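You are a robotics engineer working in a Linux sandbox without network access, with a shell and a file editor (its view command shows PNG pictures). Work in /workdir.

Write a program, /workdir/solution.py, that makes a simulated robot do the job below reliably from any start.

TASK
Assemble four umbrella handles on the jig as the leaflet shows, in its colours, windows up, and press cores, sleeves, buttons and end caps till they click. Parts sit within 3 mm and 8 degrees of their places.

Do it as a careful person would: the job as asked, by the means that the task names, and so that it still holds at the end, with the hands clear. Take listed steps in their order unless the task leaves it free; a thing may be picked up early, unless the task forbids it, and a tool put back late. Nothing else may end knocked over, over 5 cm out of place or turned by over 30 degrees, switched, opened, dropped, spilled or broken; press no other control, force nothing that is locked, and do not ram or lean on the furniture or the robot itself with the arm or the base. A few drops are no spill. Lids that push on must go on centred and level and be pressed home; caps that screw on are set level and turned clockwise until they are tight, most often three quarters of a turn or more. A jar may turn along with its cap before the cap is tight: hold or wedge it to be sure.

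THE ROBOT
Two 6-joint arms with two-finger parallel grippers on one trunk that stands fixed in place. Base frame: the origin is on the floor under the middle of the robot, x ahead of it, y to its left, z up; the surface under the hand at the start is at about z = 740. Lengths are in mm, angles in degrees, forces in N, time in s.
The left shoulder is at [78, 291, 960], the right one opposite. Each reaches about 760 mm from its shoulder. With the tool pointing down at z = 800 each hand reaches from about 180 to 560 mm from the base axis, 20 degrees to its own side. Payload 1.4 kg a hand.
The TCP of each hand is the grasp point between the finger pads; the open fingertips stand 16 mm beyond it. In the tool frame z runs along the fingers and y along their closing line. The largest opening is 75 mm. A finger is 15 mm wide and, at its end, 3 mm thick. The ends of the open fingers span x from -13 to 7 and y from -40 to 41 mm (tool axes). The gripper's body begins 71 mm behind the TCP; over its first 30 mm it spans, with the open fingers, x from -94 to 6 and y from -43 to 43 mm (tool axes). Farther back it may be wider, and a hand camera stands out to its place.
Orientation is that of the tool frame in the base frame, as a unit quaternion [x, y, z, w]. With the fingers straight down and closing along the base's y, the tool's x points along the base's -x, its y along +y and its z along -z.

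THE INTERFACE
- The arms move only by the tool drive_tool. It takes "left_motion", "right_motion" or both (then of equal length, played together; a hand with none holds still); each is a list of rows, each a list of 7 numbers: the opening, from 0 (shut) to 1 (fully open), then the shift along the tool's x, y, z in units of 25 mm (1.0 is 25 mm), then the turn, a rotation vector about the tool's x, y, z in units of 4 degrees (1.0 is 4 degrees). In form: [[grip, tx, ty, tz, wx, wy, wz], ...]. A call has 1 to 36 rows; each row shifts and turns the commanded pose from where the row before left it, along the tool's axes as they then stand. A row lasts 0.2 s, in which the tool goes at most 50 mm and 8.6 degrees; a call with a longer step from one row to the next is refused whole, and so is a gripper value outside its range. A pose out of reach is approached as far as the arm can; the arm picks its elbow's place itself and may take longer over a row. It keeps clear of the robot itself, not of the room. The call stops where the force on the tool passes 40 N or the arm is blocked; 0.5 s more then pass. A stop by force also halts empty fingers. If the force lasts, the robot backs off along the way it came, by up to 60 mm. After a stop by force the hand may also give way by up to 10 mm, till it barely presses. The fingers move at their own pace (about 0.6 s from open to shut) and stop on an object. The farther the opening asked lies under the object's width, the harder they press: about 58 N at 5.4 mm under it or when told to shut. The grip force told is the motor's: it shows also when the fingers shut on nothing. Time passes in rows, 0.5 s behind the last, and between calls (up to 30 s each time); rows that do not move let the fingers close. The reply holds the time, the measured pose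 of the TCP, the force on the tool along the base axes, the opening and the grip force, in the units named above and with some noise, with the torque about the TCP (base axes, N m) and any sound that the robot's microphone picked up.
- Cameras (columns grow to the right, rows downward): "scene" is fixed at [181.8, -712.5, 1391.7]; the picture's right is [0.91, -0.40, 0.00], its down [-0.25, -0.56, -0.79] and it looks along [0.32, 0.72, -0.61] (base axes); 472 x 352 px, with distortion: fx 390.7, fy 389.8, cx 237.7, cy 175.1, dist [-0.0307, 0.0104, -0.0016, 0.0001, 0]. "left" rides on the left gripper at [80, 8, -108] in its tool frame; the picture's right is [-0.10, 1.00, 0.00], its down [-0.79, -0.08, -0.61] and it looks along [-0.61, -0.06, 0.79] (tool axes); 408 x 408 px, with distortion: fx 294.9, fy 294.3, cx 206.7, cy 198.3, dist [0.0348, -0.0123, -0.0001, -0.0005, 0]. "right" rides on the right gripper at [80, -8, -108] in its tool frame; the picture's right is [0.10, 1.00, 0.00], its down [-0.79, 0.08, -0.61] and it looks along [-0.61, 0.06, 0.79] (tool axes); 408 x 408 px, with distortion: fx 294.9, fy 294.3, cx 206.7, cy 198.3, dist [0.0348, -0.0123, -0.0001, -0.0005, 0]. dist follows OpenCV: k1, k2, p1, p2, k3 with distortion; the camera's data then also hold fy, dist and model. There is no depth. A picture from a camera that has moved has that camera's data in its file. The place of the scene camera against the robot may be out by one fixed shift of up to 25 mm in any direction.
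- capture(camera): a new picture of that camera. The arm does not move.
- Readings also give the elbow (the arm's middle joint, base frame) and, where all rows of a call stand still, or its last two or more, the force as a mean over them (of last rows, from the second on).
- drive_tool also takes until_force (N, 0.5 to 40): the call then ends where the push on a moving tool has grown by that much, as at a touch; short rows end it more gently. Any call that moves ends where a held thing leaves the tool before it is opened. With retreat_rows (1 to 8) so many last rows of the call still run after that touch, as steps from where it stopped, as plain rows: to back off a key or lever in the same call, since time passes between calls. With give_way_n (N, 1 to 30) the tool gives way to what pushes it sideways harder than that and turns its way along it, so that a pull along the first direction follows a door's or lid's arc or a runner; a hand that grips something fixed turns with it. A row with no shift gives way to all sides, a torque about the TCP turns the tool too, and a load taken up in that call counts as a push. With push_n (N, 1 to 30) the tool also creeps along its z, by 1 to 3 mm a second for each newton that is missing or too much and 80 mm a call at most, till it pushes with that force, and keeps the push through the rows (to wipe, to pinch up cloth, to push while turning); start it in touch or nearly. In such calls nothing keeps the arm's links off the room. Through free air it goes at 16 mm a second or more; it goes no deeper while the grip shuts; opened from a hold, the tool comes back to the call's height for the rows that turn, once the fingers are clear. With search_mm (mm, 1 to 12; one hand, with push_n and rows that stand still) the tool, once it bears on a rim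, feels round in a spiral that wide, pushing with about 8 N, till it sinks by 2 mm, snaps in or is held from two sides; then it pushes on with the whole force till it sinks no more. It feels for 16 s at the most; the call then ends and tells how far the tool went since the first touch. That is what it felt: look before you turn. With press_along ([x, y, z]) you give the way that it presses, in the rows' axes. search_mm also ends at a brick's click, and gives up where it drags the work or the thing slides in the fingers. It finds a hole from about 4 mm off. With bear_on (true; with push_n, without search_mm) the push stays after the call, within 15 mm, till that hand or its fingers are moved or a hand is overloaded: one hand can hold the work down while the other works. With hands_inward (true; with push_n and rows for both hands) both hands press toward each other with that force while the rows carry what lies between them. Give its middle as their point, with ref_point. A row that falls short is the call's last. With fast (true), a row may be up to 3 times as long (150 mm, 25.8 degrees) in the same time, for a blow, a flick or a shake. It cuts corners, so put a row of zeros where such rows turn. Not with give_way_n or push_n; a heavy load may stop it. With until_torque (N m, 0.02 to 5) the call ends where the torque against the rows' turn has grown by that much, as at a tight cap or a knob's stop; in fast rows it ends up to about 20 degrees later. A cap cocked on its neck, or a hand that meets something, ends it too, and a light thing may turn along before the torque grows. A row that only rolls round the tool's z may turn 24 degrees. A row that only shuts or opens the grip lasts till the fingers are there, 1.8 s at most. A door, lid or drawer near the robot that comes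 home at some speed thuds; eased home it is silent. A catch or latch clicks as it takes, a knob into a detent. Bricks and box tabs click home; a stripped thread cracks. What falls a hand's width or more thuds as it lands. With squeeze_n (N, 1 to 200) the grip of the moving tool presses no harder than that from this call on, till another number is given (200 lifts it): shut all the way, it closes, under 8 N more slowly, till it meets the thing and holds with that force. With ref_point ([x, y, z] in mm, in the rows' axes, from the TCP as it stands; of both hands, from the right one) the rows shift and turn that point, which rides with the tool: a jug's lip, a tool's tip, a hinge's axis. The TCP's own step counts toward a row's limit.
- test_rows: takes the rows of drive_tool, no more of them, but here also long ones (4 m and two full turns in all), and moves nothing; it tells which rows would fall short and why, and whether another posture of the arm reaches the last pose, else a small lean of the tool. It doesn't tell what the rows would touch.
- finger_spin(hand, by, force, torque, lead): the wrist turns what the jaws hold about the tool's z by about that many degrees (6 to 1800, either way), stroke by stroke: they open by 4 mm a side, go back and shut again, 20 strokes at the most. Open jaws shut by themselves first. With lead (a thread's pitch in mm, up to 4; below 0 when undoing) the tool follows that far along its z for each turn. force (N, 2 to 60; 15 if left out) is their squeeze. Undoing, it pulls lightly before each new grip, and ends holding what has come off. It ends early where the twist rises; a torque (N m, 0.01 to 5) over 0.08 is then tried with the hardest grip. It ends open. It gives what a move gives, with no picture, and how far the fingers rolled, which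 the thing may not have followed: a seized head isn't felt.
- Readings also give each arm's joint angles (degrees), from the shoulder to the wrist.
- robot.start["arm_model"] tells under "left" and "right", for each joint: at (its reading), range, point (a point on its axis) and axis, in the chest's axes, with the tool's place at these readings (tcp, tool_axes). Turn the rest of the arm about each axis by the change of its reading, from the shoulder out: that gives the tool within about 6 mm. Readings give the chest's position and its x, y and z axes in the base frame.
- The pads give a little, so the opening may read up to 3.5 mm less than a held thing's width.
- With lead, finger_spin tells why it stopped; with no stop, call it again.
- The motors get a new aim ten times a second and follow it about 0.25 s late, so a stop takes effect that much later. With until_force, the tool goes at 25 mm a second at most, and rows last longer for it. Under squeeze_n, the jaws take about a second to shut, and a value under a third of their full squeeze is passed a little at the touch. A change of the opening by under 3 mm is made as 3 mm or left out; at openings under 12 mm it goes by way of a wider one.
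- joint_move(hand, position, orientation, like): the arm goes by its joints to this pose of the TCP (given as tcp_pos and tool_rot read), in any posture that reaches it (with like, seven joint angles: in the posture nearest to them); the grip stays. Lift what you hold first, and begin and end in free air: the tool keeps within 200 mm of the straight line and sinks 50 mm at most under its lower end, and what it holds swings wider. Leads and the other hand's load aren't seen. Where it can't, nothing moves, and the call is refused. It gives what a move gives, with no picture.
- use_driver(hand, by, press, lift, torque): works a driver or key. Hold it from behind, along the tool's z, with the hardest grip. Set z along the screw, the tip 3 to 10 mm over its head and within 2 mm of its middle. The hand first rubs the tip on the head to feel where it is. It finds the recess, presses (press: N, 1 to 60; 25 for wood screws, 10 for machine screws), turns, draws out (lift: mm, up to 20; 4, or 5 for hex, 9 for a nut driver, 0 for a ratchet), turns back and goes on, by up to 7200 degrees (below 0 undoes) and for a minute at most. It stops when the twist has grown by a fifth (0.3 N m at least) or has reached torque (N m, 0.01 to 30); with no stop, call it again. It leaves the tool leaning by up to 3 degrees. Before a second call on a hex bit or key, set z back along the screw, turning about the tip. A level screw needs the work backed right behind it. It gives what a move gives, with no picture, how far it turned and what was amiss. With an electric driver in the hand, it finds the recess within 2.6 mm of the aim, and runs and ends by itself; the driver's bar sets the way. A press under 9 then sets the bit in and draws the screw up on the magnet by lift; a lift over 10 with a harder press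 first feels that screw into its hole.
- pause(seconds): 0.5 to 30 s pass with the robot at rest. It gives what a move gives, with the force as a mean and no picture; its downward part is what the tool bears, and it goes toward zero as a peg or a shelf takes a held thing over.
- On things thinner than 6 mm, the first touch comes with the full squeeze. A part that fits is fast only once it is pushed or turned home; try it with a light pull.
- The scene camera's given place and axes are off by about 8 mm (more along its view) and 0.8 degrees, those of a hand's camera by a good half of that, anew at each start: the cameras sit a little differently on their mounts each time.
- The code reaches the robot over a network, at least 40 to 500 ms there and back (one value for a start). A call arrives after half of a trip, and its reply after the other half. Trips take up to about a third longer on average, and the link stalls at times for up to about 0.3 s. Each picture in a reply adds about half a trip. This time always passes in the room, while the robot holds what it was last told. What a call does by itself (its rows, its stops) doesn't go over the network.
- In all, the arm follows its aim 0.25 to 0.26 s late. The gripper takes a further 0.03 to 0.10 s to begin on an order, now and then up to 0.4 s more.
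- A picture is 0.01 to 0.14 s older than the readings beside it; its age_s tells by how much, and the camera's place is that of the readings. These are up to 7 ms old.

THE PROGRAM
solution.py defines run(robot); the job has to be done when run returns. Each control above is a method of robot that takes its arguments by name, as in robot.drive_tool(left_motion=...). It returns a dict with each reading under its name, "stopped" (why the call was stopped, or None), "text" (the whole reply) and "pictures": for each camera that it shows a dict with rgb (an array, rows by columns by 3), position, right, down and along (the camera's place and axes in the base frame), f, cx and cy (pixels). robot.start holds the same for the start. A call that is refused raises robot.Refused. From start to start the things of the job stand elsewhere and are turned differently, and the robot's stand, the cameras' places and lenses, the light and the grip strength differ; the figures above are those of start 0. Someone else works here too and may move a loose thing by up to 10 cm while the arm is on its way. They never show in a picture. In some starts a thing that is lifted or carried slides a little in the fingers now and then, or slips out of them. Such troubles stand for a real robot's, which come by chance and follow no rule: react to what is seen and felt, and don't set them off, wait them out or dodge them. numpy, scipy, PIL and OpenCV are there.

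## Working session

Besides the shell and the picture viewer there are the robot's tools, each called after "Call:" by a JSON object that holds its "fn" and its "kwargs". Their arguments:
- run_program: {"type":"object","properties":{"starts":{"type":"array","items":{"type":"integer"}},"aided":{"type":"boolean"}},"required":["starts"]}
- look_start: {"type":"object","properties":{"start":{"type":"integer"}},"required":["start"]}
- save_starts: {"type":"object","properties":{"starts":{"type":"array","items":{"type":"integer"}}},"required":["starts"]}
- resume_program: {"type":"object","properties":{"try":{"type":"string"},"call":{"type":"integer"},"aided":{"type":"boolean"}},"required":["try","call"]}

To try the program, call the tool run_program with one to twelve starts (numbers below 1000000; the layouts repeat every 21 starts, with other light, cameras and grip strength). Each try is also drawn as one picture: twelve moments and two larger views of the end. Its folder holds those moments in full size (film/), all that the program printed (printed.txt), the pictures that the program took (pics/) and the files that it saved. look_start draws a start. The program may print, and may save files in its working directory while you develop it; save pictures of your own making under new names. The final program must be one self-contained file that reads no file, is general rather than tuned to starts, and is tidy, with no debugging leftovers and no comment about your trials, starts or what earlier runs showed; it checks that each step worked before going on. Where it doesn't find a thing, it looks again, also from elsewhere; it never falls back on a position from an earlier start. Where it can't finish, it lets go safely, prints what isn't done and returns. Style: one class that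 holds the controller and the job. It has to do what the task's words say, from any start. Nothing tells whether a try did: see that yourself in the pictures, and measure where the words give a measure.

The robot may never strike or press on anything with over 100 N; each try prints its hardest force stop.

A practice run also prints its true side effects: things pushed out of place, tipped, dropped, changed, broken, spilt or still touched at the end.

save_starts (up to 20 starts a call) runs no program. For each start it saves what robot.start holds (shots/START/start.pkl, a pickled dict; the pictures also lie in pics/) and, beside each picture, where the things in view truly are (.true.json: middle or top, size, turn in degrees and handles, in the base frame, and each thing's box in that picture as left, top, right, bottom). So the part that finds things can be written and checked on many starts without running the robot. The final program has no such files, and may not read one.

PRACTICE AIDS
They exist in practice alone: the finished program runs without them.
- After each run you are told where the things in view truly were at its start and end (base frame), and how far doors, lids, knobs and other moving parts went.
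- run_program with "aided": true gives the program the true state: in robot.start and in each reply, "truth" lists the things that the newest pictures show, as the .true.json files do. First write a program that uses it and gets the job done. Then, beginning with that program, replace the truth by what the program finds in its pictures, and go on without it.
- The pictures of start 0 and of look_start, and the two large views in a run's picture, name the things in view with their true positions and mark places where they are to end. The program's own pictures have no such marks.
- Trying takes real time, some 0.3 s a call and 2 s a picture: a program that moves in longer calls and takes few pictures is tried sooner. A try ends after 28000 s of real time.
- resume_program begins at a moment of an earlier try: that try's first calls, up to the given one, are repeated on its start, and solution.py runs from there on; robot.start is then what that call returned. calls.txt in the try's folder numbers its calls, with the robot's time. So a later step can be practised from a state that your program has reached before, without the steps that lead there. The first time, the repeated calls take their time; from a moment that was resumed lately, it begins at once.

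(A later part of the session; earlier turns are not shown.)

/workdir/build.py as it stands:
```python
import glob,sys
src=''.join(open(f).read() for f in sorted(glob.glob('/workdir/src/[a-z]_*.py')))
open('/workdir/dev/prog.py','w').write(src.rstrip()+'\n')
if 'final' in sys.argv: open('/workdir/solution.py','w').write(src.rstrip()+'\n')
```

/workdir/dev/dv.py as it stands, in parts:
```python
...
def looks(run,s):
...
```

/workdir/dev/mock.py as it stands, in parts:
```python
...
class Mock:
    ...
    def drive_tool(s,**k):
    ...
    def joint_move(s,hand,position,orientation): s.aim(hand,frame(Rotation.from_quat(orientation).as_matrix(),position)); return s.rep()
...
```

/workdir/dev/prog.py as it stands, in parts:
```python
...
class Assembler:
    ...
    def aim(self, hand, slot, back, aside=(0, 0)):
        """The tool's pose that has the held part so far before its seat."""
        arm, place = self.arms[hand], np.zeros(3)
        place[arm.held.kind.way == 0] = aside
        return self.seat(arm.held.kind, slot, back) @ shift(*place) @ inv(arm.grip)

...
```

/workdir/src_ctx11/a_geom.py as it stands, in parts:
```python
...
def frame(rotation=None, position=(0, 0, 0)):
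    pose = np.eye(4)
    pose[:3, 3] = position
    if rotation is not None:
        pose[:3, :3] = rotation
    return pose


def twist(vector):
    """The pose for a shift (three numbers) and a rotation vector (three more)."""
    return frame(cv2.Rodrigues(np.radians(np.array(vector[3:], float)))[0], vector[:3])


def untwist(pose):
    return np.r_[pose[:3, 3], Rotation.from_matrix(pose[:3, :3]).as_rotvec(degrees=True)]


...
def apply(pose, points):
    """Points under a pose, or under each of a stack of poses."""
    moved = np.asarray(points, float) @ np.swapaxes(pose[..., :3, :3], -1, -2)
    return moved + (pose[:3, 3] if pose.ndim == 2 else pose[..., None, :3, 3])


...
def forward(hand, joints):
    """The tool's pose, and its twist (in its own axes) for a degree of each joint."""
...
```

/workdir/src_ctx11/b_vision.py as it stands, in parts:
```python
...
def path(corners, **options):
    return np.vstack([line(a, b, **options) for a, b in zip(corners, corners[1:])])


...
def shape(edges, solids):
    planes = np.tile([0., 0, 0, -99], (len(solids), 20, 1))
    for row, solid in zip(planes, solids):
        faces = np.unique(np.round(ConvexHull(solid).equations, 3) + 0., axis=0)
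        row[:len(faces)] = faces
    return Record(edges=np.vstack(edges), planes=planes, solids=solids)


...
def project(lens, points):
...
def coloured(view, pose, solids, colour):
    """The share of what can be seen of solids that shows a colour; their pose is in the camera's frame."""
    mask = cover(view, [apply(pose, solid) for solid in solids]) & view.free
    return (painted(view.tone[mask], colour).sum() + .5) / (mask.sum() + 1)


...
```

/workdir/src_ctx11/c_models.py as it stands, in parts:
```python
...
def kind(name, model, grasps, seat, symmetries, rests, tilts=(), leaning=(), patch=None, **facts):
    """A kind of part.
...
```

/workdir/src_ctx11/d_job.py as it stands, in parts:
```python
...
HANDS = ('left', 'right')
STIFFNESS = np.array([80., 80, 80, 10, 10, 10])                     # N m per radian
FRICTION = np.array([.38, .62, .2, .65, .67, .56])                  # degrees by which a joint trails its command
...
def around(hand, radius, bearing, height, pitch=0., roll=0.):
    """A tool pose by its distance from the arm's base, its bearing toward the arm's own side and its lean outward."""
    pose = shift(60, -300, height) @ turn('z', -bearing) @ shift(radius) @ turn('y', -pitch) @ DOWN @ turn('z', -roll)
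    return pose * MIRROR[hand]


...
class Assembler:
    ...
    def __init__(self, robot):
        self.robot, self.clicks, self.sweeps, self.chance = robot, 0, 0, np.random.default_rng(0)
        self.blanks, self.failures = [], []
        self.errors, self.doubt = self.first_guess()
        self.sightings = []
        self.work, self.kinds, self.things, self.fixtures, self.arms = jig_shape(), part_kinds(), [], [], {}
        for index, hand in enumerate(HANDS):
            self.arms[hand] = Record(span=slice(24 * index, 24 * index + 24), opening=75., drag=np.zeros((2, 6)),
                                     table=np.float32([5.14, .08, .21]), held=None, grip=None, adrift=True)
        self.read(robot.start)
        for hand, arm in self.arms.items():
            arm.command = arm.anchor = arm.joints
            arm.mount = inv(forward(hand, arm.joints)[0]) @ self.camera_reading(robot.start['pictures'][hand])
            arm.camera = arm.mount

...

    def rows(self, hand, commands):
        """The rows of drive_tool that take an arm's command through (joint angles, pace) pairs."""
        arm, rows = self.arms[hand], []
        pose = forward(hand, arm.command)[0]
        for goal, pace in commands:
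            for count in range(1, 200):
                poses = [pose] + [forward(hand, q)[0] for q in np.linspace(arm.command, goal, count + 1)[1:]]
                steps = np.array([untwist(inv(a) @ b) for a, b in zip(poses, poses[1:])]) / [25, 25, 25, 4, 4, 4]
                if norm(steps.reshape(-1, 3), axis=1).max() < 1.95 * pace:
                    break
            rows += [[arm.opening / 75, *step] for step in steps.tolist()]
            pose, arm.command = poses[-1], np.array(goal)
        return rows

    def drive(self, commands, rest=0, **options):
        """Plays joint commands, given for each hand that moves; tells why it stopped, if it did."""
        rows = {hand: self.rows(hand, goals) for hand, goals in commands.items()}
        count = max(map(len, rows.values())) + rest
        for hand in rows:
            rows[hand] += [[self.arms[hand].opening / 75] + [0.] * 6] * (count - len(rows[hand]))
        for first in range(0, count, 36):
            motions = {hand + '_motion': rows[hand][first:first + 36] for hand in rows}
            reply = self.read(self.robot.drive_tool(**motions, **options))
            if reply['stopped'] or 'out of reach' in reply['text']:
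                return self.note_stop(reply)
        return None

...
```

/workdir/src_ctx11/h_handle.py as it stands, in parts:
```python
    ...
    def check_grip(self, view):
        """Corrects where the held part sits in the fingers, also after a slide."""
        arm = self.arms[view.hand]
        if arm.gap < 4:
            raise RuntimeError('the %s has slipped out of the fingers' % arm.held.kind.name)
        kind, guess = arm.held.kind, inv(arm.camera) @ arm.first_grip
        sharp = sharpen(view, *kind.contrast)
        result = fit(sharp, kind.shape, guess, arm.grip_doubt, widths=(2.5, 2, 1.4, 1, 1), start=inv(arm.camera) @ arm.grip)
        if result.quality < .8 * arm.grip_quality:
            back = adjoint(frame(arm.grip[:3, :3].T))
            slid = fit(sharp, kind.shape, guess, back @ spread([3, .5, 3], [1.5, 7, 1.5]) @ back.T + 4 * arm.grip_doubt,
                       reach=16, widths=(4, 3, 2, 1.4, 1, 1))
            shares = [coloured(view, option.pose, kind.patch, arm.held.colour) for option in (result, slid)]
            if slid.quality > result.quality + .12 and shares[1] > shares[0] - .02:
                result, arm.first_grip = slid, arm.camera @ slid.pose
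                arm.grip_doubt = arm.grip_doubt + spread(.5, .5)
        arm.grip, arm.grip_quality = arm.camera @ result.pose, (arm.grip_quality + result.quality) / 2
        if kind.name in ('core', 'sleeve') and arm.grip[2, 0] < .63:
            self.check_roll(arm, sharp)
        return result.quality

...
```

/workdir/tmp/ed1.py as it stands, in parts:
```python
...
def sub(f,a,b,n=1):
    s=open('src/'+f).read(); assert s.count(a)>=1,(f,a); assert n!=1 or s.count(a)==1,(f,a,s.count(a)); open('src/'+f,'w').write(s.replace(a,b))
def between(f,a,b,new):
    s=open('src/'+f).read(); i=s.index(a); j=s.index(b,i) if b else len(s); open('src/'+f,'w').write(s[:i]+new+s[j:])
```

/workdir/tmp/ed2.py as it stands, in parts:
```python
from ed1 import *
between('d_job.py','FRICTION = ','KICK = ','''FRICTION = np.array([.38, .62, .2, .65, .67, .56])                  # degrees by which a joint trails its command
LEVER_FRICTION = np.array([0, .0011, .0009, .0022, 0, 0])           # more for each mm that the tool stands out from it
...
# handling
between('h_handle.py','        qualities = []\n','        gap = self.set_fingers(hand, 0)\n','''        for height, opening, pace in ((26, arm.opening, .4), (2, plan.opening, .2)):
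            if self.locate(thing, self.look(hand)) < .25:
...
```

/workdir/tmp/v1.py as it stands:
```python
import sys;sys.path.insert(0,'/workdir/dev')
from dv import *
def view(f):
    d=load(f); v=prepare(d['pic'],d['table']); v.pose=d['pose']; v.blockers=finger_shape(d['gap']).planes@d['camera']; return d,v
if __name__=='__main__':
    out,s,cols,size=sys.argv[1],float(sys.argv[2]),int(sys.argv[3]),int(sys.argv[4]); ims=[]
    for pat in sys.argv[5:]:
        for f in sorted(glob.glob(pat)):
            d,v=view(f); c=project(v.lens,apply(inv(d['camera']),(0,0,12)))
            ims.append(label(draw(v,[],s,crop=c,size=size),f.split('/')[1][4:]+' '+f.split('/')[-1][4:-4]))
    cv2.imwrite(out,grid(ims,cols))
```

View /workdir/tmp/o.png

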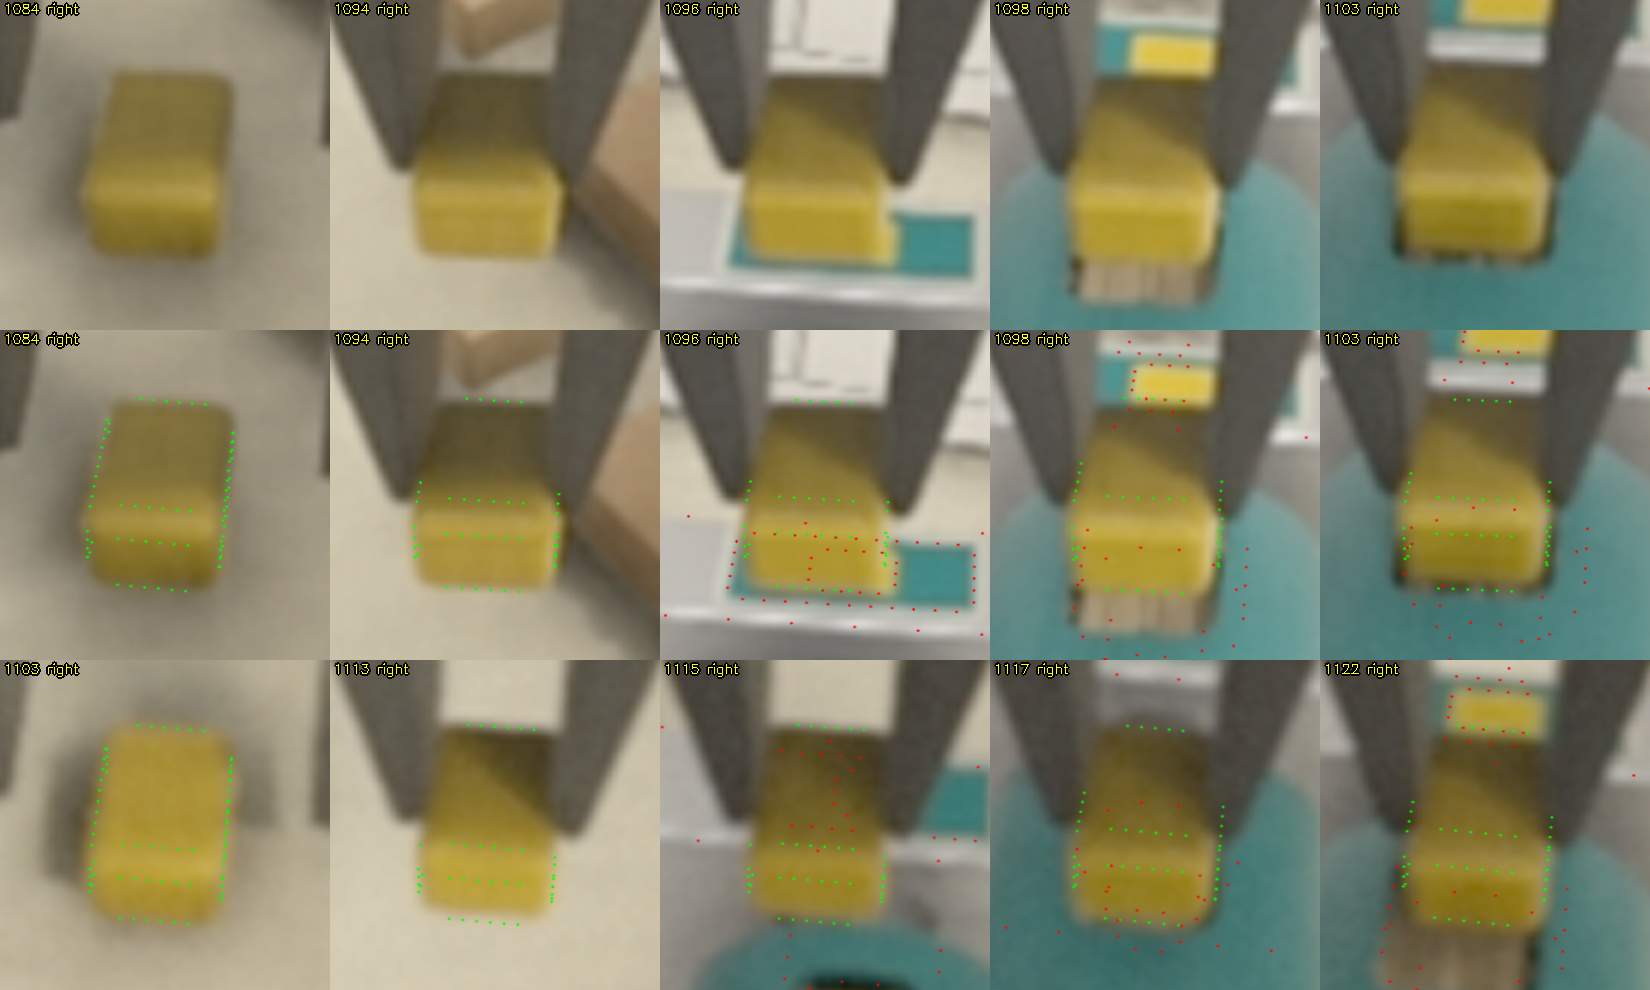

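```bash
cd /workdir && cat > tmp/k1.py <<'E'
from v1 import *
# lag centre (descending vs rising) round each pick, as a twist of the command in base axes
run=sys.argv[1]
for s in sys.argv[2:]:
    L=looks(run,s); out={h:[] for h in HANDS}
    for i,d in enumerate(L):
        if d['tag']=='loc':
            nx=[e for e in L[i+1:i+4] if e['tag'] in('loc','grip')]
            if nx and nx[0]['tag']=='grip':
                e=nx[0]; c=((d['c']-d['q'])+(e['c']-e['q']))/2
                out[d['h']].append('%d(e%d)[%.1f %.1f %.1f]'%(d['n'],d['q'][2],*c[1:4]))
    for h in HANDS: print(s,h,' '.join(out[h]))
E
python tmp/k1.py 028 63 67 | cut -c1-900; grep -n "joint_move" runs/028_start63/calls.txt | cut -c1-60; sed -n 5,6p runs/028_start63/calls.txt | cut -c1-400; grep -n -A22 "^def twist" src/a_geom.py
```

```text
63 left 92(e39)[0.3 -1.0 0.3] 145(e81)[0.0 -1.6 0.9] 170(e55)[-0.2 -0.8 0.3] 331(e102)[0.0 -0.5 0.0] 372(e103)[-0.1 -0.4 0.2] 407(e75)[0.0 -0.6 0.3] 475(e130)[0.0 -0.4 0.0] 517(e107)[-0.4 -0.1 -0.2] 560(e119)[-0.3 -0.0 -0.1] 613(e133)[-0.4 0.1 0.0] 691(e109)[-0.1 -0.8 -0.0] 777(e84)[-0.1 -0.4 0.2] 800(e68)[-0.2 0.1 -0.3] 822(e110)[-0.3 0.2 -0.1] 878(e86)[-0.2 -0.6 -0.3] 1121(e142)[-0.1 0.0 -0.2] 1254(e87)[-0.5 0.3 -0.1] 1685(e101)[-0.2 -1.2 0.1] 1726(e83)[-0.0 -0.1 -0.5] 1765(e81)[-0.3 0.1 -0.3] 1799(e61)[-0.5 0.4 -0.6]
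63 right 120(e80)[-0.1 -1.4 0.4] 208(e150)[-0.2 -0.1 -0.0] 250(e139)[0.0 -0.0 -0.2] 288(e139)[-0.0 0.0 -0.4] 440(e50)[-0.6 0.9 -0.7] 665(e106)[0.1 -0.9 -0.2] 987(e96)[-0.4 0.6 -0.8] 1306(e110)[-0.5 1.0 -0.8] 1440(e101)[-0.9 1.3 -1.0] 1497(e86)[-0.0 -0.3 0.0] 1624(e66)[-0.0 -0.5 0.1]
67 left 89(e96)[-0.1 -0.2 -0.2] 117(e49)[-0.2 0.2 -0.4] 282(e102)[-0.6 0.6 -0.6] 317(e93)[-0.5 0.2 -0.3] 464(e131)[-0.0 -0.0 -0.4] 527(e136)[0.0 -0.1 -0.4] 573(e135)[-0.2 0.4 -0.8] 615(e141)[0.1 0.3 -1.0] 695(e80)[-0.5 0.9 -0.5] 718(e93)[0.3 -1.1 -0.4] 797(e80)[-0.1 -1.2 0.2] 820(e75)[0.5 -1.6 0.9] 843(e107)[0.2 -1.1 -0.2] 927(e89)[-1.0 0.4 -1.0] 1135(e114)[0.0 -0.2 -0.5] 1176(e104)[0.2 -0.3 -0.5] 1220(e104)[-0.1 -0.3 -0.4] 1263(e100)[0.2 -1.2 -0.2]
67 right 161(e147)[0.4 -0.2 -0.4] 202(e140)[0.2 -0.1 -0.4] 244(e141)[0.4 0.0 -0.7] 366(e58)[0.3 -0.2 -0.3] 422(e100)[0.5 0.1 -1.0] 669(e53)[-0.1 0.7 -1.1] 900(e128)[0.9 -0.5 -1.3] 984(e98)[0.5 -0.9 -0.9] 1055(e77)[0.0 0.4 -1.0] 1080(e112)[0.6 0.4 -1.2]
2:2 2.4 s joint_move
5:5 7.2 s joint_move
1478:1478 2382.1 s joint_move
1675:1675 2685.9 s joint_move
5 7.2 s joint_move
6 10.0 s drive_tool
29:def twist(vector):
30-    """The pose for a shift (three numbers) and a rotation vector (three more)."""
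31-    return frame(cv2.Rodrigues(np.radians(np.array(vector[3:], float)))[0], vector[:3])
32-
33-
34-def untwist(pose):
35-    return np.r_[pose[:3, 3], Rotation.from_matrix(pose[:3, :3]).as_rotvec(degrees=True)]
36-
37-
38-def shift(x=0., y=0., z=0.):
39-    return frame(position=(x, y, z))
40-
41-
42-def turn(axis, angle):
43-    return twist(np.r_[0, 0, 0, np.eye(3)['xyz'.index(axis)] * angle])
44-
45-
46-def apply(pose, points):
47-    """Points under a pose, or under each of a stack of poses."""
48-    moved = np.asarray(points, float) @ np.swapaxes(pose[..., :3, :3], -1, -2)
49-    return moved + (pose[:3, 3] if pose.ndim == 2 else pose[..., None, :3, 3])
50-
51-
```

```bash
cd /workdir && cat > solution.py <<'E'
import sys;sys.path.insert(0,'/workdir/dev')
from ex import *
def run(robot):
    h='right'; P=around(h,300,0,950); Q=Rotation.from_matrix(P[:3,:3]).as_quat().tolist()
    def home(): return robot.joint_move(hand=h,position=P[:3,3].tolist(),orientation=Q)
    def probe():
        # the same last moves each time, so that friction is alike
        r=robot.drive_tool(right_motion=[[1,1,1,1,1,1,1],[1,0,0,0,0,0,0],[1,0,0,0,-1,-1,-1],[1,0,0,0,0,0,0]]+[[1,-.25,-.25,-.25,0,0,0]]*4+[[1,0,0,0,0,0,0]])
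        return frame(Rotation.from_quat(r[h+'_tool_rot']).as_matrix(),r[h+'_tcp_pos'])
    home(); probe(); A=probe(); print('repeat',untwist(inv(A)@probe()))
    for name,rows,n in (('tx .004',[[1,.004,0,0,0,0,0]]*36,3),('tx .014',[[1,.014,0,0,0,0,0]]*36,1),('tx .0014',[[1,.0014,0,0,0,0,0]]*36,8),('tx .0004',[[1,.0004,0,0,0,0,0]]*36,20),
                        ('wz .004',[[1,0,0,0,0,0,.004]]*36,8),('tx .104 -.1',[[1,.104,0,0,0,0,0],[1,-.1,0,0,0,0,0]]*18,6),('tx .1004 -.1',[[1,.1004,0,0,0,0,0],[1,-.1,0,0,0,0,0]]*18,30),('still',[[1,0,0,0,0,0,0]],60),
                        ('grip',[[0,0,0,0,0,0,0],[1,0,0,0,0,0,0]],20)):
        home()
        for _ in range(n): robot.drive_tool(right_motion=rows)
        probe(); print(name,'expected',np.sum(rows,0)[1:]*n*[25,25,25,4,4,4],'got',untwist(inv(A)@probe()))
    rng=np.random.default_rng(0)
    for size in (.3,1):
        home()
        for _ in range(12):
            rows=[]
            for _ in range(18):
                v=np.array([1,.5,0,0,1,1])*size; S=np.array([25,25,25,4,4,4]); rows+=[[1,*v],[1,*(untwist(inv(twist(v*S)))/S)]]
            robot.drive_tool(right_motion=np.array(rows).tolist())
        probe(); print('mixed',size,untwist(inv(A)@probe()))
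E
```

```text
(no output)
```

Call:
{"fn": "run_program", "kwargs": {"starts": [0], "aided": true}}

```text
start 0: the program ran to its end; ended at 932 s after 217 calls; force stops 0; side effects: none; picture: runs/029_start0/film.png
truly, at the start (base frame, mm): beige catch middle [616.0, 19.0, 753.0], turned 52.0 degrees; beige catch middle [355.0, -44.0, 753.0], turned -135.0 degrees; beige catch middle [635.0, -330.0, 753.0], turned -26.0 degrees; beige catch middle [497.0, 8.0, 761.0], turned 150.0 degrees; sprung core middle [351.0, -144.0, 767.0], turned 177.0 degrees; sprung core middle [348.0, -206.0, 767.0], turned 177.0 degrees; sprung core middle [345.0, -268.0, 767.0], turned 177.0 degrees; sprung core middle [341.0, -330.0, 767.0], turned 177.0 degrees; black grip sleeve middle [336.0, 396.0, 770.0], turned 167.0 degrees; blue grip sleeve middle [363.0, 517.0, 770.0], turned 167.0 degrees; pink grip sleeve middle [349.0, 456.0, 770.0], turned 167.0 degrees; teal grip sleeve middle [322.0, 335.0, 770.0], turned 167.0 degrees; red button middle [415.0, -322.0, 744.0], turned -58.0 degrees; white button middle [357.0, -4.0, 744.0], turned 171.0 degrees; black button middle [412.0, -166.0, 744.0], turned 124.0 degrees; yellow button middle [431.0, 58.0, 744.0], turned -56.0 degrees
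truly, at the end (base frame, mm): beige catch middle [616.0, 19.0, 753.0], turned 52.0 degrees; beige catch middle [355.0, -44.0, 753.0], turned -135.0 degrees; beige catch middle [635.0, -330.0, 753.0], turned -26.0 degrees; beige catch middle [497.0, 8.0, 761.0], turned 150.0 degrees; sprung core middle [351.0, -144.0, 767.0], turned 177.0 degrees; sprung core middle [348.0, -206.0, 767.0], turned 177.0 degrees; sprung core middle [345.0, -268.0, 767.0], turned 177.0 degrees; sprung core middle [341.0, -330.0, 767.0], turned 177.0 degrees; black grip sleeve middle [336.0, 396.0, 770.0], turned 167.0 degrees; blue grip sleeve middle [363.0, 517.0, 770.0], turned 167.0 degrees; pink grip sleeve middle [349.0, 456.0, 770.0], turned 167.0 degrees; teal grip sleeve middle [322.0, 335.0, 770.0], turned 167.0 degrees; red button middle [415.0, -322.0, 744.0], turned -58.0 degrees; white button middle [357.0, -4.0, 744.0], turned 171.0 degrees; black button middle [412.0, -166.0, 744.0], turned 124.0 degrees; yellow button middle [431.0, 58.0, 744.0], turned -56.0 degrees
repeat [ 0.71  0.01  0.69 -0.23  0.    0.  ]
tx .004 expected [10.8  0.   0.   0.   0.   0. ] got [11.5  -0.24  0.37  0.    0.12  0.11]
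tx .014 expected [12.6  0.   0.   0.   0.   0. ] got [15.41 -0.15  1.02 -0.11  0.11 -0.  ]
tx .0014 expected [10.08  0.    0.    0.    0.    0.  ] got [ 1.31 -0.39  0.79 -0.11  0.12  0.11]
tx .0004 expected [7.2 0.  0.  0.  0.  0. ] got [-0.09 -0.08  1.2  -0.11  0.11 -0.  ]
wz .004 expected [0.   0.   0.   0.   0.   4.61] got [-0.29 -0.09  0.5  -0.08 -0.07  5.73]
tx .104 -.1 expected [10.8  0.   0.   0.   0.   0. ] got [10.2  -0.54  0.28  0.    0.    0.23]
tx .1004 -.1 expected [5.4 0.  0.  0.  0.  0. ] got [ 0.82 -0.48  1.5   0.    0.23  0.11]
still expected [0 0 0 0 0 0] got [-1.19 -0.78  0.83  0.12  0.    0.11]
grip expected [0 0 0 0 0 0] got [ 0.71  0.5   0.38 -0.11 -0.11  0.  ]
mixed 0.3 [-5.06  9.21 -8.07  0.12  0.    0.11]
mixed 1 [ 9.76  7.18 -6.22 -0.11 -0.11  0.  ]
```

```bash
cd /workdir && cat > solution.py <<'E'
import sys;sys.path.insert(0,'/workdir/dev')
from ex import *
def run(robot):
    h='right'; P=around(h,300,-20,950,15,35); Q=Rotation.from_matrix(P[:3,:3]).as_quat().tolist(); S=np.array([25,25,25,4,4,4]); G=np.array([.1,.1,.1,.01,.01,.01])
    def home(): return robot.joint_move(hand=h,position=P[:3,3].tolist(),orientation=Q)
    def probe():
        r=robot.drive_tool(right_motion=[[1,1,1,1,1,1,1],[1,0,0,0,0,0,0],[1,0,0,0,-1,-1,-1],[1,0,0,0,0,0,0]]+[[1,-.2,-.2,-.2,0,0,0]]*5+[[1,0,0,0,0,0,0]])
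        return frame(Rotation.from_quat(r[h+'_tool_rot']).as_matrix(),r[h+'_tcp_pos'])
    home(); probe(); A=probe(); print('repeat',untwist(inv(A)@probe()))
    rng=np.random.default_rng(0)
    for name in ('mixed','mixed2','random','random'):
        home(); aim=np.eye(4)
        for _ in range(14):
            rows=[]
            for i in range(36):
                goal=np.eye(4) if i%2 else twist(S*(np.array([1,.5,0,0,1,1])*.313 if name=='mixed' else np.array([.2,.5,.7,.9,.3,-.6]) if name=='mixed2' else rng.uniform(-.8,.8,6)))
                step=np.round(untwist(inv(aim)@goal)/G)*G; aim=aim@twist(step); rows.append([1,*(step/S).tolist()])
            robot.drive_tool(right_motion=rows)
        probe(); print(name,untwist(inv(A)@probe()))
    for name,rows,n in (('wz .01deg',[[1,0,0,0,0,0,.0025]]*36,8),('wz 1.03 -1',[[1,0,0,0,0,0,1.03/4],[1,0,0,0,0,0,-.25]]*18,8),('wx 1.01 -1',[[1,0,0,0,1.01/4,0,0],[1,0,0,0,-.25,0,0]]*18,8)):
        home()
        for _ in range(n): robot.drive_tool(right_motion=rows)
        probe(); print(name,'expected',np.sum(rows,0)[1:]*n*[25,25,25,4,4,4],'got',untwist(inv(A)@probe()))
E
```

```text
(no output)
```

Call:
{"fn": "run_program", "kwargs": {"starts": [0], "aided": true}}

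```text
start 0: the program ran to its end; ended at 673 s after 105 calls; force stops 0; side effects: none; picture: runs/030_start0/film.png
truly, at the start (base frame, mm): beige catch middle [616.0, 19.0, 753.0], turned 52.0 degrees; beige catch middle [355.0, -44.0, 753.0], turned -135.0 degrees; beige catch middle [635.0, -330.0, 753.0], turned -26.0 degrees; beige catch middle [497.0, 8.0, 761.0], turned 150.0 degrees; sprung core middle [351.0, -144.0, 767.0], turned 177.0 degrees; sprung core middle [348.0, -206.0, 767.0], turned 177.0 degrees; sprung core middle [345.0, -268.0, 767.0], turned 177.0 degrees; sprung core middle [341.0, -330.0, 767.0], turned 177.0 degrees; black grip sleeve middle [336.0, 396.0, 770.0], turned 167.0 degrees; blue grip sleeve middle [363.0, 517.0, 770.0], turned 167.0 degrees; pink grip sleeve middle [349.0, 456.0, 770.0], turned 167.0 degrees; teal grip sleeve middle [322.0, 335.0, 770.0], turned 167.0 degrees; red button middle [415.0, -322.0, 744.0], turned -58.0 degrees; white button middle [357.0, -4.0, 744.0], turned 171.0 degrees; black button middle [412.0, -166.0, 744.0], turned 124.0 degrees; yellow button middle [431.0, 58.0, 744.0], turned -56.0 degrees
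truly, at the end (base frame, mm): beige catch middle [616.0, 19.0, 753.0], turned 52.0 degrees; beige catch middle [355.0, -44.0, 753.0], turned -135.0 degrees; beige catch middle [635.0, -330.0, 753.0], turned -26.0 degrees; beige catch middle [497.0, 8.0, 761.0], turned 150.0 degrees; sprung core middle [351.0, -144.0, 767.0], turned 177.0 degrees; sprung core middle [348.0, -206.0, 767.0], turned 177.0 degrees; sprung core middle [345.0, -268.0, 767.0], turned 177.0 degrees; sprung core middle [341.0, -330.0, 767.0], turned 177.0 degrees; black grip sleeve middle [336.0, 396.0, 770.0], turned 167.0 degrees; blue grip sleeve middle [363.0, 517.0, 770.0], turned 167.0 degrees; pink grip sleeve middle [349.0, 456.0, 770.0], turned 167.0 degrees; teal grip sleeve middle [322.0, 335.0, 770.0], turned 167.0 degrees; red button middle [415.0, -322.0, 744.0], turned -58.0 degrees; white button middle [357.0, -4.0, 744.0], turned 171.0 degrees; black button middle [412.0, -166.0, 744.0], turned 124.0 degrees; yellow button middle [431.0, 58.0, 744.0], turned -56.0 degrees
repeat [ 0.3   0.18  0.42 -0.17  0.05 -0.09]
mixed [-1.16 -0.65  0.58  0.15  0.22  0.02]
mixed2 [-0.64 -0.04  0.05 -0.06 -0.16 -0.08]
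random [-0.44 -0.28  0.15  0.31 -0.1  -0.03]
random [ 0.79 -0.13  1.3   0.09  0.05 -0.12]
wz .01deg expected [0.   0.   0.   0.   0.   2.88] got [ 0.44 -0.62  0.21  0.03 -0.04  2.64]
wz 1.03 -1 expected [0.   0.   0.   0.   0.   4.32] got [-0.98  0.07  0.83 -0.1   0.17  4.14]
wx 1.01 -1 expected [0.   0.   0.   1.44 0.   0.  ] got [-1.37  0.49  0.13  1.54  0.02 -0.07]
```

```bash
cd /workdir && cp dev/wrap.py solution.py && cat > tmp/e.py <<'E'
import sys; sys.path.insert(0,'tmp'); from ed1 import *
between('d_job.py','    def rows(self, hand, commands):','    def drive(self','''    def rows(self, hand, commands):
        """The rows of drive_tool that take an arm's command through (joint angles, pace) pairs.

        The robot rounds each row, so the next one makes up for what is then still owed.
        """
        arm, rows = self.arms[hand], []
        for goal, pace in commands:
            for count in range(1, 200):
                poses = [forward(hand, q)[0] for q in np.linspace(arm.command, goal, count + 1)]
                steps = np.array([untwist(inv(a) @ b) for a, b in zip(poses, poses[1:])])
                if norm((steps / ROW_UNIT).reshape(-1, 3), axis=1).max() < 1.95 * pace:
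                    break
            for step in steps:
                wanted = arm.owed @ twist(step)
                rounded = np.round(untwist(wanted) / ROW_GRAIN) * ROW_GRAIN
                arm.owed = inv(twist(rounded)) @ wanted
                rows.append([arm.opening / 75, *(rounded / ROW_UNIT).tolist()])
            arm.command = np.array(goal)
        return rows

''')
sub('d_job.py',"held=None, grip=None, adrift=True)","held=None, grip=None, adrift=True, owed=np.eye(4))")
sub('d_job.py',"STIFFNESS = np.array","ROW_UNIT, ROW_GRAIN = np.repeat([[25, 4], [.1, .01]], 3, axis=1)    # of a row's shift in mm and its turn in degrees\nSTIFFNESS = np.array")
sub('h_handle.py',"""            shares = [coloured(view, option.pose, kind.patch, arm.held.colour) for option in (result, slid)]
            if slid.quality > result.quality + .12 and shares[1] > shares[0] - .02:
""","""            shares = [coloured(view, option.pose, kind.patch, arm.held.colour) for option in (result, slid)]
            before, after = (np.sort(project(view.lens, apply(option.pose, np.vstack(kind.shape.solids))), axis=0)[[0, -1]]
                             for option in (result, slid))
            if slid.quality > result.quality + .12 and shares[1] > shares[0] - .02 and np.abs(after - before).max() > 3:
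""")
E
cat tmp/ed1.py; python tmp/e.py && python build.py && grep -n -B2 -A3 "def drive" src/d_job.py; bash tmp/lg.sh 028 68 730 878 | cut -c1-150 | head -50
```

```text
import re
def sub(f,a,b,n=1):
    s=open('src/'+f).read(); assert s.count(a)>=1,(f,a); assert n!=1 or s.count(a)==1,(f,a,s.count(a)); open('src/'+f,'w').write(s.replace(a,b))
def between(f,a,b,new):
    s=open('src/'+f).read(); i=s.index(a); j=s.index(b,i) if b else len(s); open('src/'+f,'w').write(s[:i]+new+s[j:])
309-        return rows
310-
311:    def drive(self, commands, rest=0, **options):
312-        """Plays joint commands, given for each hand that moves; tells why it stopped, if it did."""
313-        rows = {hand: self.rows(hand, goals) for hand, goals in commands.items()}
314-        count = max(map(len, rows.values())) + rest
== button 2 call 730
 [734] REPLY right hand out of reach, approached as far as the arm can: row 12 (row 12: the arm would meet the robot's body; short by 2.0 mm and 4.0 d
Trying again: the arm met something on its way
 in steer < move < travel < look_at < inspect < fit_part < persist call 734
== button 2 call 736
STOCK call 794 fixtures [[350.0, 341.0, 745.0], [359.0, -290.0, 745.0], [473.0, 325.0, 745.0], 'tray (476 -293 751) yaw -1 tilt 1', [709.0, 656.0, 880
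 [798] REPLY right hand out of reach, approached as far as the arm can: row 14 (row 14: the arm would meet the robot's body; short by 3.0 mm and 7.0 d
Trying again: the arm met something on its way
 in steer < move < travel < look_at < inspect < fit_part < persist call 798
== button 2 call 800
STOCK call 857 fixtures [[351.0, 341.0, 745.0], [359.0, -282.0, 745.0], [473.0, 325.0, 745.0], 'tray (476 -293 751) yaw -1 tilt 1', [716.0, 662.0, 880
 inspect[857+5] black button (255 -261 744) yaw -47 tilt 2 s1.01 -> (257 -260 744) yaw -48 tilt 3 s0.87 T(256 -261 744) yaw -48.0 tilt 0
 stage? black button (257 -260 744) yaw -48 tilt 3 s0.87 direct right 5.7
 pick[862] right cost 0.7 w 11.2 open 25.2 [ 0.5 0. 16.3 0. -0. 0. ] tool [ -2. 2. -48.]
 locate[864] button True [ 0.58 -0.47 0.83 1.99 1.15 -1.13] T(256 -261 744) yaw -48.0 tilt 0
 locate[866] button True [-0.34 -0.46 0.37 0.93 1.21 0.35] T(256 -261 744) yaw -48.0 tilt 0
 locate[868] button True [-0.51 0.06 -0.39 0.72 -0.18 0.67] T(256 -261 744) yaw -48.0 tilt 0
 settle 0.58 in 1 
 grip[872] gap 10.4 Q 0.71 [-0.59 -0.06 0.9 -0.01 -0.11 0.06] 
 settle 0.65 in 0 
 STAGED black button (277 -478 745) yaw -60 tilt 0 s0.87 call 878
```

```bash
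cd /workdir && cat src/f_find.py
```

```text
    # ------------------------------------------------------------------------------ finding things

    def loose(self, kind=None, colour=None):
        return [thing for thing in self.things
                if thing.slot is None and kind in (None, thing.kind.name) and colour in (None, thing.colour)]

    def forget(self, things):
        self.things = [thing for thing in self.things if not any(thing is other for other in things)]

    def wanted(self, kind, colour):
        """How many parts of a kind and colour are neither on the jig nor known to lie anywhere."""
        return kind.colours.count(colour) - sum(thing.kind is kind and thing.colour == colour for thing in self.things)

    def surroundings(self, skip=None):
        """Everything known to stand on the table, but one thing."""
        return combine([(thing.pose, thing.kind.shape) for thing in self.loose() if thing is not skip]
                       + [(fixture.pose, fixture.shape) for fixture in self.fixtures] + [(self.jig, self.work)])

    def sweep(self):
        """Pictures of the whole table from both hands, each time from other places."""
        views, (swing, twirl) = [], ((0, 0), (-4, -25), (-2, 20))[self.sweeps % 3]
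        self.sweeps += 1
        for hand, arm in self.arms.items():
            arm.opening = 75.
            self.park(hand)
        for station in np.add(SWEEP, (0, swing, 0, 0, twirl)):
            self.drive({hand: [(inverse(hand, around(hand, *station))[0], 1.)] for hand in HANDS}, 1)
            views += [self.look(hand) for hand in HANDS]
        return views

    def viewpoints(self, place, count, hands=HANDS, skip=None):
        """A hand, and tool poses from which its camera sees a place from near by and from different sides."""
        scene, options = self.surroundings(skip), []
        poses = np.array([shift(*place) @ rotation @ shift(10 + .1 * back, 0, -105 - back) for rotation in OUTLOOKS for back in (0, 30)])
        poses = poses[apply(poses, hand_points(75))[..., 2].min(1) > SAFE_HEIGHT - 8]
        for hand in hands:
            lines = (poses @ self.arms[hand].camera)[:, :3, 3] - place
            costs = self.awkwardness(hand, poses) / 2 + ((np.degrees(np.arccos(unit(lines)[:, 2])) - 30) / 20) ** 2
            costs += norm(lines, axis=1) / 40 + self.chance.uniform(0, .6, len(poses))
            for depth in (0, 6):
                costs += 5 * hidden(lines, scene.planes @ shift(*place + (0, 0, 3 - depth)), -.5)
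            chosen, total = [], 0
            for _ in range(count):
                best = np.argmin(costs)
                chosen, total = chosen + [poses[best]] * int(np.isfinite(costs[best])), total + costs[best]
                costs += 8 * np.exp(-(norm(unit(lines) - unit(lines[best]), axis=1) / .4) ** 2)
            options.append((total, hand, chosen))
        return min(options, key=lambda option: option[0])[1:]

    def look_at(self, place, count=1, hands=HANDS, skip=None):
        hand, poses = self.viewpoints(place, count, hands, skip)
        self.make_room(hand)
        self.arms[hand].opening, views = 75., []
        for pose in poses:
            self.travel(hand, pose)
            views.append(self.look(hand))
            if self.sightings is None:
                self.sight_jig(views[-1], self.blockers(views[-1]))
        return views

    def calibrate(self, views):
        """Calibrates cameras and arms on the fingers and the jig; gives the further views that it took."""
        more = []
        for hand, side in zip(HANDS, (1, -1)):
            own = [view for view in views if view.hand == hand]
            self.calibrate_camera(hand, own[:7])
            self.balance_colours(hand, own)
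            sights = 0
            for x, y in ((-15, 60), (-15, -20), (-60, 20), (50, 60), (-15, 130), (-100, 60)):
                for view in self.look_at(apply(self.jig, (x, side * y, 0)), 2, [hand]) if sights < 4 else []:
                    sights += self.sight_jig(view) if sights else self.find_jig(view)
                    more.append(view)
            if not sights and not any(self.find_jig(view) for view in own[::-1]):
                raise RuntimeError('the jig is not to be seen')
        return more

    def survey(self):
        """Finds all the parts that are not yet on the jig."""
        views = self.sweep()
        if self.sightings is not None:
            views += self.calibrate(views)
        for x, y in ((45, 110), (45, 0), (45, -110), (-25, -80), (-25, 80)):
            for view in self.look_at(apply(self.jig, (x, y, -32))):
                if self.sightings is not None:
                    self.sight_jig(view)
                views.append(view)
        for view in views if self.sightings is not None else []:
            self.place_view(view)
        self.sightings = None
        self.take_stock(views)

    def take_stock(self, views):
        self.forget(self.loose())
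        self.map_table(views)
        for kind in sorted(self.kinds.values(), key=lambda kind: -kind.area[1] - 1000 * kind.round):
            for colour in dict.fromkeys(kind.colours):
                self.things += self.spot(views, kind, colour, self.wanted(kind, colour))

    def agreement(self, thing, views):
        """How well the edges in some views agree with a thing, and the pose at which they do."""
        pose, doubt, qualities = thing.pose, upright_doubt(thing.pose, (3, 3, 1.5), (2, 2, 5)), []
        for view in views:
            blockers = self.surroundings().planes @ shift(z=2.5) @ view.pose
            result = measure(sharpen(view, *thing.kind.contrast), thing.kind, pose, doubt, blockers=blockers, reach=8)
            pose, qualities = result.place, qualities + [result.quality]
        return np.mean(qualities), pose

    def inspect(self, thing):
        """Looks closely at where a thing should be; tells whether it lies there or near by, and forgets it if not."""
        self.forget([thing])
        for _ in range(3):
            place = thing.pose[:3, 3]
            views = self.look_at(place, 2)
            for fixture in self.fixtures:
                if views and len(fixture.shape.edges) and (np.abs(apply(inv(fixture.pose), place)) < (65, 145, 30)).all():
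                    fixture.pose = (self.find_tray(views[:1], fixture.pose) or fixture).pose
            finds = self.spot(views, thing.kind, thing.colour, 1, place)
            if views and not thing.kind.round and thing.score > .6:
                quality, pose = self.agreement(thing, views)
                if quality > max([.6] + [self.agreement(found, views)[0] + .01 for found in finds]):
                    finds = [Record(pose=pose, score=thing.score)]
            for found in finds:
                symmetries = [np.eye(4)] if thing.kind.round else thing.kind.grasps.symmetries
                pose = max((found.pose @ symmetry for symmetry in symmetries), key=lambda pose: np.trace(inv(thing.pose) @ pose))
                confirmed = thing.score > .42 and norm(untwist(inv(thing.pose) @ pose)) < 25
                if thing.kind.name in ('core', 'sleeve'):
                    on_holder = pose[2, 3] > TABLE + thing.kind.rests[0][2, 3] + 5
                    pose = find_roll(thing.kind.shape, pose, views, 0 if confirmed or on_holder else 170)
                if pose[2, :3] @ thing.pose[2, :3] < .7:
                    thing.sides = None
                thing.pose, thing.score, thing.doubt = pose, found.score, upright_doubt(pose, (3, 3, 1.7), (2, 2, 4))
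                if found.score > (.42 if confirmed else .55):
                    self.things.append(thing)
                    return True
        self.blanks.append(thing)
        return False

    def map_table(self, views):
        """Works out where the table is bare, and where the holders and the leaflet stand."""
        votes = {name: np.zeros(CELLS.shape[:2]) for name in ('seen', 'table', 'wood', 'white')}
        for view in views:
            pixels, seen = in_sight(view, CELLS)
            tones = sample(view.tone, pixels)
            for name in votes:
                votes[name] += seen if name == 'seen' else seen & painted(tones, name)
        bare = (votes['table'] > .35 * votes['seen']) & (CELLS[..., 1] < self.jig[1, 3] + TABLE_SIDE)
        self.bare = cv2.morphologyEx(np.uint8(bare), cv2.MORPH_OPEN, np.ones((5, 5)))
        self.top = cv2.convexHull(np.float32(CELLS[self.bare > 0, :2]))
        wood = (votes['wood'] > .5 * votes['seen']) & (votes['seen'] > 1)
        behind = (apply(inv(self.jig), CELLS)[..., 0] > 50) & (votes['table'] < 1) & (votes['white'] > .5 * votes['seen'])
        self.wood, self.fixtures, trays = CELLS[wood], [], []
        for mask, rise in ((wood, (0, 0, 10)), (behind, (100, 0, 280))):
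            count, labels = cv2.connectedComponents(cv2.morphologyEx(np.uint8(mask), cv2.MORPH_OPEN, np.ones((3, 3))))
            for cells in (CELLS[labels == label, :2] for label in range(1, count)):
                if len(cells) > 120:
                    centre, size, angle = cv2.minAreaRect(np.float32(cells))
                    pose = shift(*centre, TABLE + 10) @ turn('z', angle + 90 * (size[0] > size[1]))
                    foot = np.insert(cv2.convexHull(np.float32(cells))[:, 0], 2, TABLE, axis=1)
                    foot = foot if len(foot) < 9 else np.insert(cv2.boxPoints((centre, size, angle)), 2, TABLE, axis=1)
                    trays.append(abs(min(size) - 86) < 9 and self.find_tray(views, pose))
                    self.fixtures.append(Record(pose=np.eye(4), shape=plain([np.vstack([foot, foot + rise])])))
        if any(trays):
            best = np.argmax([tray.quality if tray else 0 for tray in trays])
            self.fixtures[best] = trays[best]

    @staticmethod
    def find_tray(views, guess):
        """The holder with two rails if it stands near a pose, else None."""
        model, doubt = tray_shape(), spread([4, 4, 2], [.5, .5, 2])
        near = sorted(views, key=lambda view: np.abs(apply(inv(view.pose), guess[:3, 3]) - (0, -40, 200)) @ (1, 1, .5))[:2]
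        fits = [(fit(sharpen(view), model, inv(view.pose) @ guess @ turn('z', flip), doubt, reach=12, widths=(4, 3, 2, 1.4, 1)), view)
                for view in near for flip in (0, 180)]
        result, view = max(fits, key=lambda pair: pair[0].quality * pair[0].support ** .2)
        return Record(pose=view.pose @ result.pose, shape=model, quality=result.quality) if result.quality > .6 else None

    def floor(self, kind, place):
        """The height of what a part would lie on at a place; a round part hides most of its holder."""
        if kind.round:
            return TABLE + 10 * (np.sum(norm((self.wood - place)[:, :2], axis=1) < 55) > 40)
        heights = TABLE + np.arange(0, 26.)
        ground = combine([(fixture.pose, fixture.shape) for fixture in self.fixtures] + [(self.jig, PLATE)])
        return heights[distance(np.c_[np.tile(place[:2], (len(heights), 1)), heights - .5], ground) <= 0].max()

    def candidates(self, views, masks, kind, near):
        """Groups of patches that may show one part of a kind, each with how many more views show it than don't; the best first."""
        scene, level, groups = self.surroundings(), apply(kind.rests[0], kind.middle)[2], []
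        if kind.name == 'core':
            masks = [morph(mask, cv2.MORPH_CLOSE, 5) for mask in masks]

        def exposed(view, place):
            points = apply(inv(view.pose), [place + (0, 0, 4)])
            return in_sight(view, place)[1] and not hidden(points, scene.planes @ view.pose, -1)[0]

        def votes(group):
            place = group[0].place
            return len(group) - sum(exposed(view, place) and not cv2.getRectSubPix(np.uint8(mask), (21, 21), in_sight(view, place)[0]).any()
                                    for view, mask in zip(views, masks))

        found = [blob for view, mask in zip(views, masks) for blob in blobs(view, mask, TABLE + 5 + level, *kind.area)
                 if kind.name != 'button' or blob.vague < .3]
        for blob in sorted(found, key=lambda blob: blob.range):
            blob.floor = self.floor(kind, blob.place)
            blob.place = on_level(blob.view, blob.pixel, blob.floor + level)[0]
            inside = cv2.pointPolygonTest(self.top, tuple(blob.place[:2]), True) > 4 and blob.floor < TABLE + 25
            if inside and (near is None or norm(blob.place - near) < 130) and exposed(blob.view, blob.place):
                group = next((group for group in groups if norm(group[0].place - blob.place) < 9 + np.sqrt(kind.area[1]) / 4), None)
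                if group is None:
                    groups.append([blob])
                elif all(other.view is not blob.view for other in group):
                    group.append(blob)
        return sorted((pair for pair in zip(map(votes, groups), groups) if pair[0] > 0), key=lambda pair: -pair[0])

    def spot(self, views, kind, colour, count, near=None):
        """Up to so many parts of a kind and colour that these views show, the likeliest first."""
        things, chosen = [], []
        for masks in zip(*[patches(view, colour) for view in views] * (count > 0)):
            for vote, group in self.candidates(views, masks, kind, near)[:2 * count + 5]:
                score, pose = identify(kind, group[:3], group[0].floor, kind.rests + kind.leaning * int(group[0].floor > TABLE + 9))
                score += .025 * min(vote - 3, 2) - (0 if near is None else min(norm((pose[:3, 3] - near)[:2]) / 200, .2))
                score -= .15 * sum(near is None and blank.kind is kind and norm((blank.pose - pose)[:3, 3]) < 15 for blank in self.blanks)
                if colour == 'white':
                    score -= .25 * (norm(apply(self.jig, SCREWS) - pose[:3, 3], axis=1).min() < 11)
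                if kind.name == 'button':
                    score -= .15 * group[0].cut + (colour == 'black') * np.clip(2 * (min(blob.light for blob in group) + .95), 0, .4)
                things.append(Record(kind=kind, colour=colour, pose=pose, slot=None, sides=None, moves=0, score=score,
                                     doubt=upright_doubt(pose, (3, 3, 1.7), (2, 2, 4))))
            chosen = []
            for thing in sorted(things, key=lambda thing: -thing.score):
                gaps = [norm((thing.pose - other.pose)[:3, 3]) for other in chosen + self.loose(kind.name)]
                if thing.score > .3 and min(gaps, default=np.inf) > .6 * np.sqrt(kind.area[1]):
                    chosen.append(thing)
            if sum(thing.score > .78 for thing in chosen) >= count:
                break
        return chosen[:count]
```

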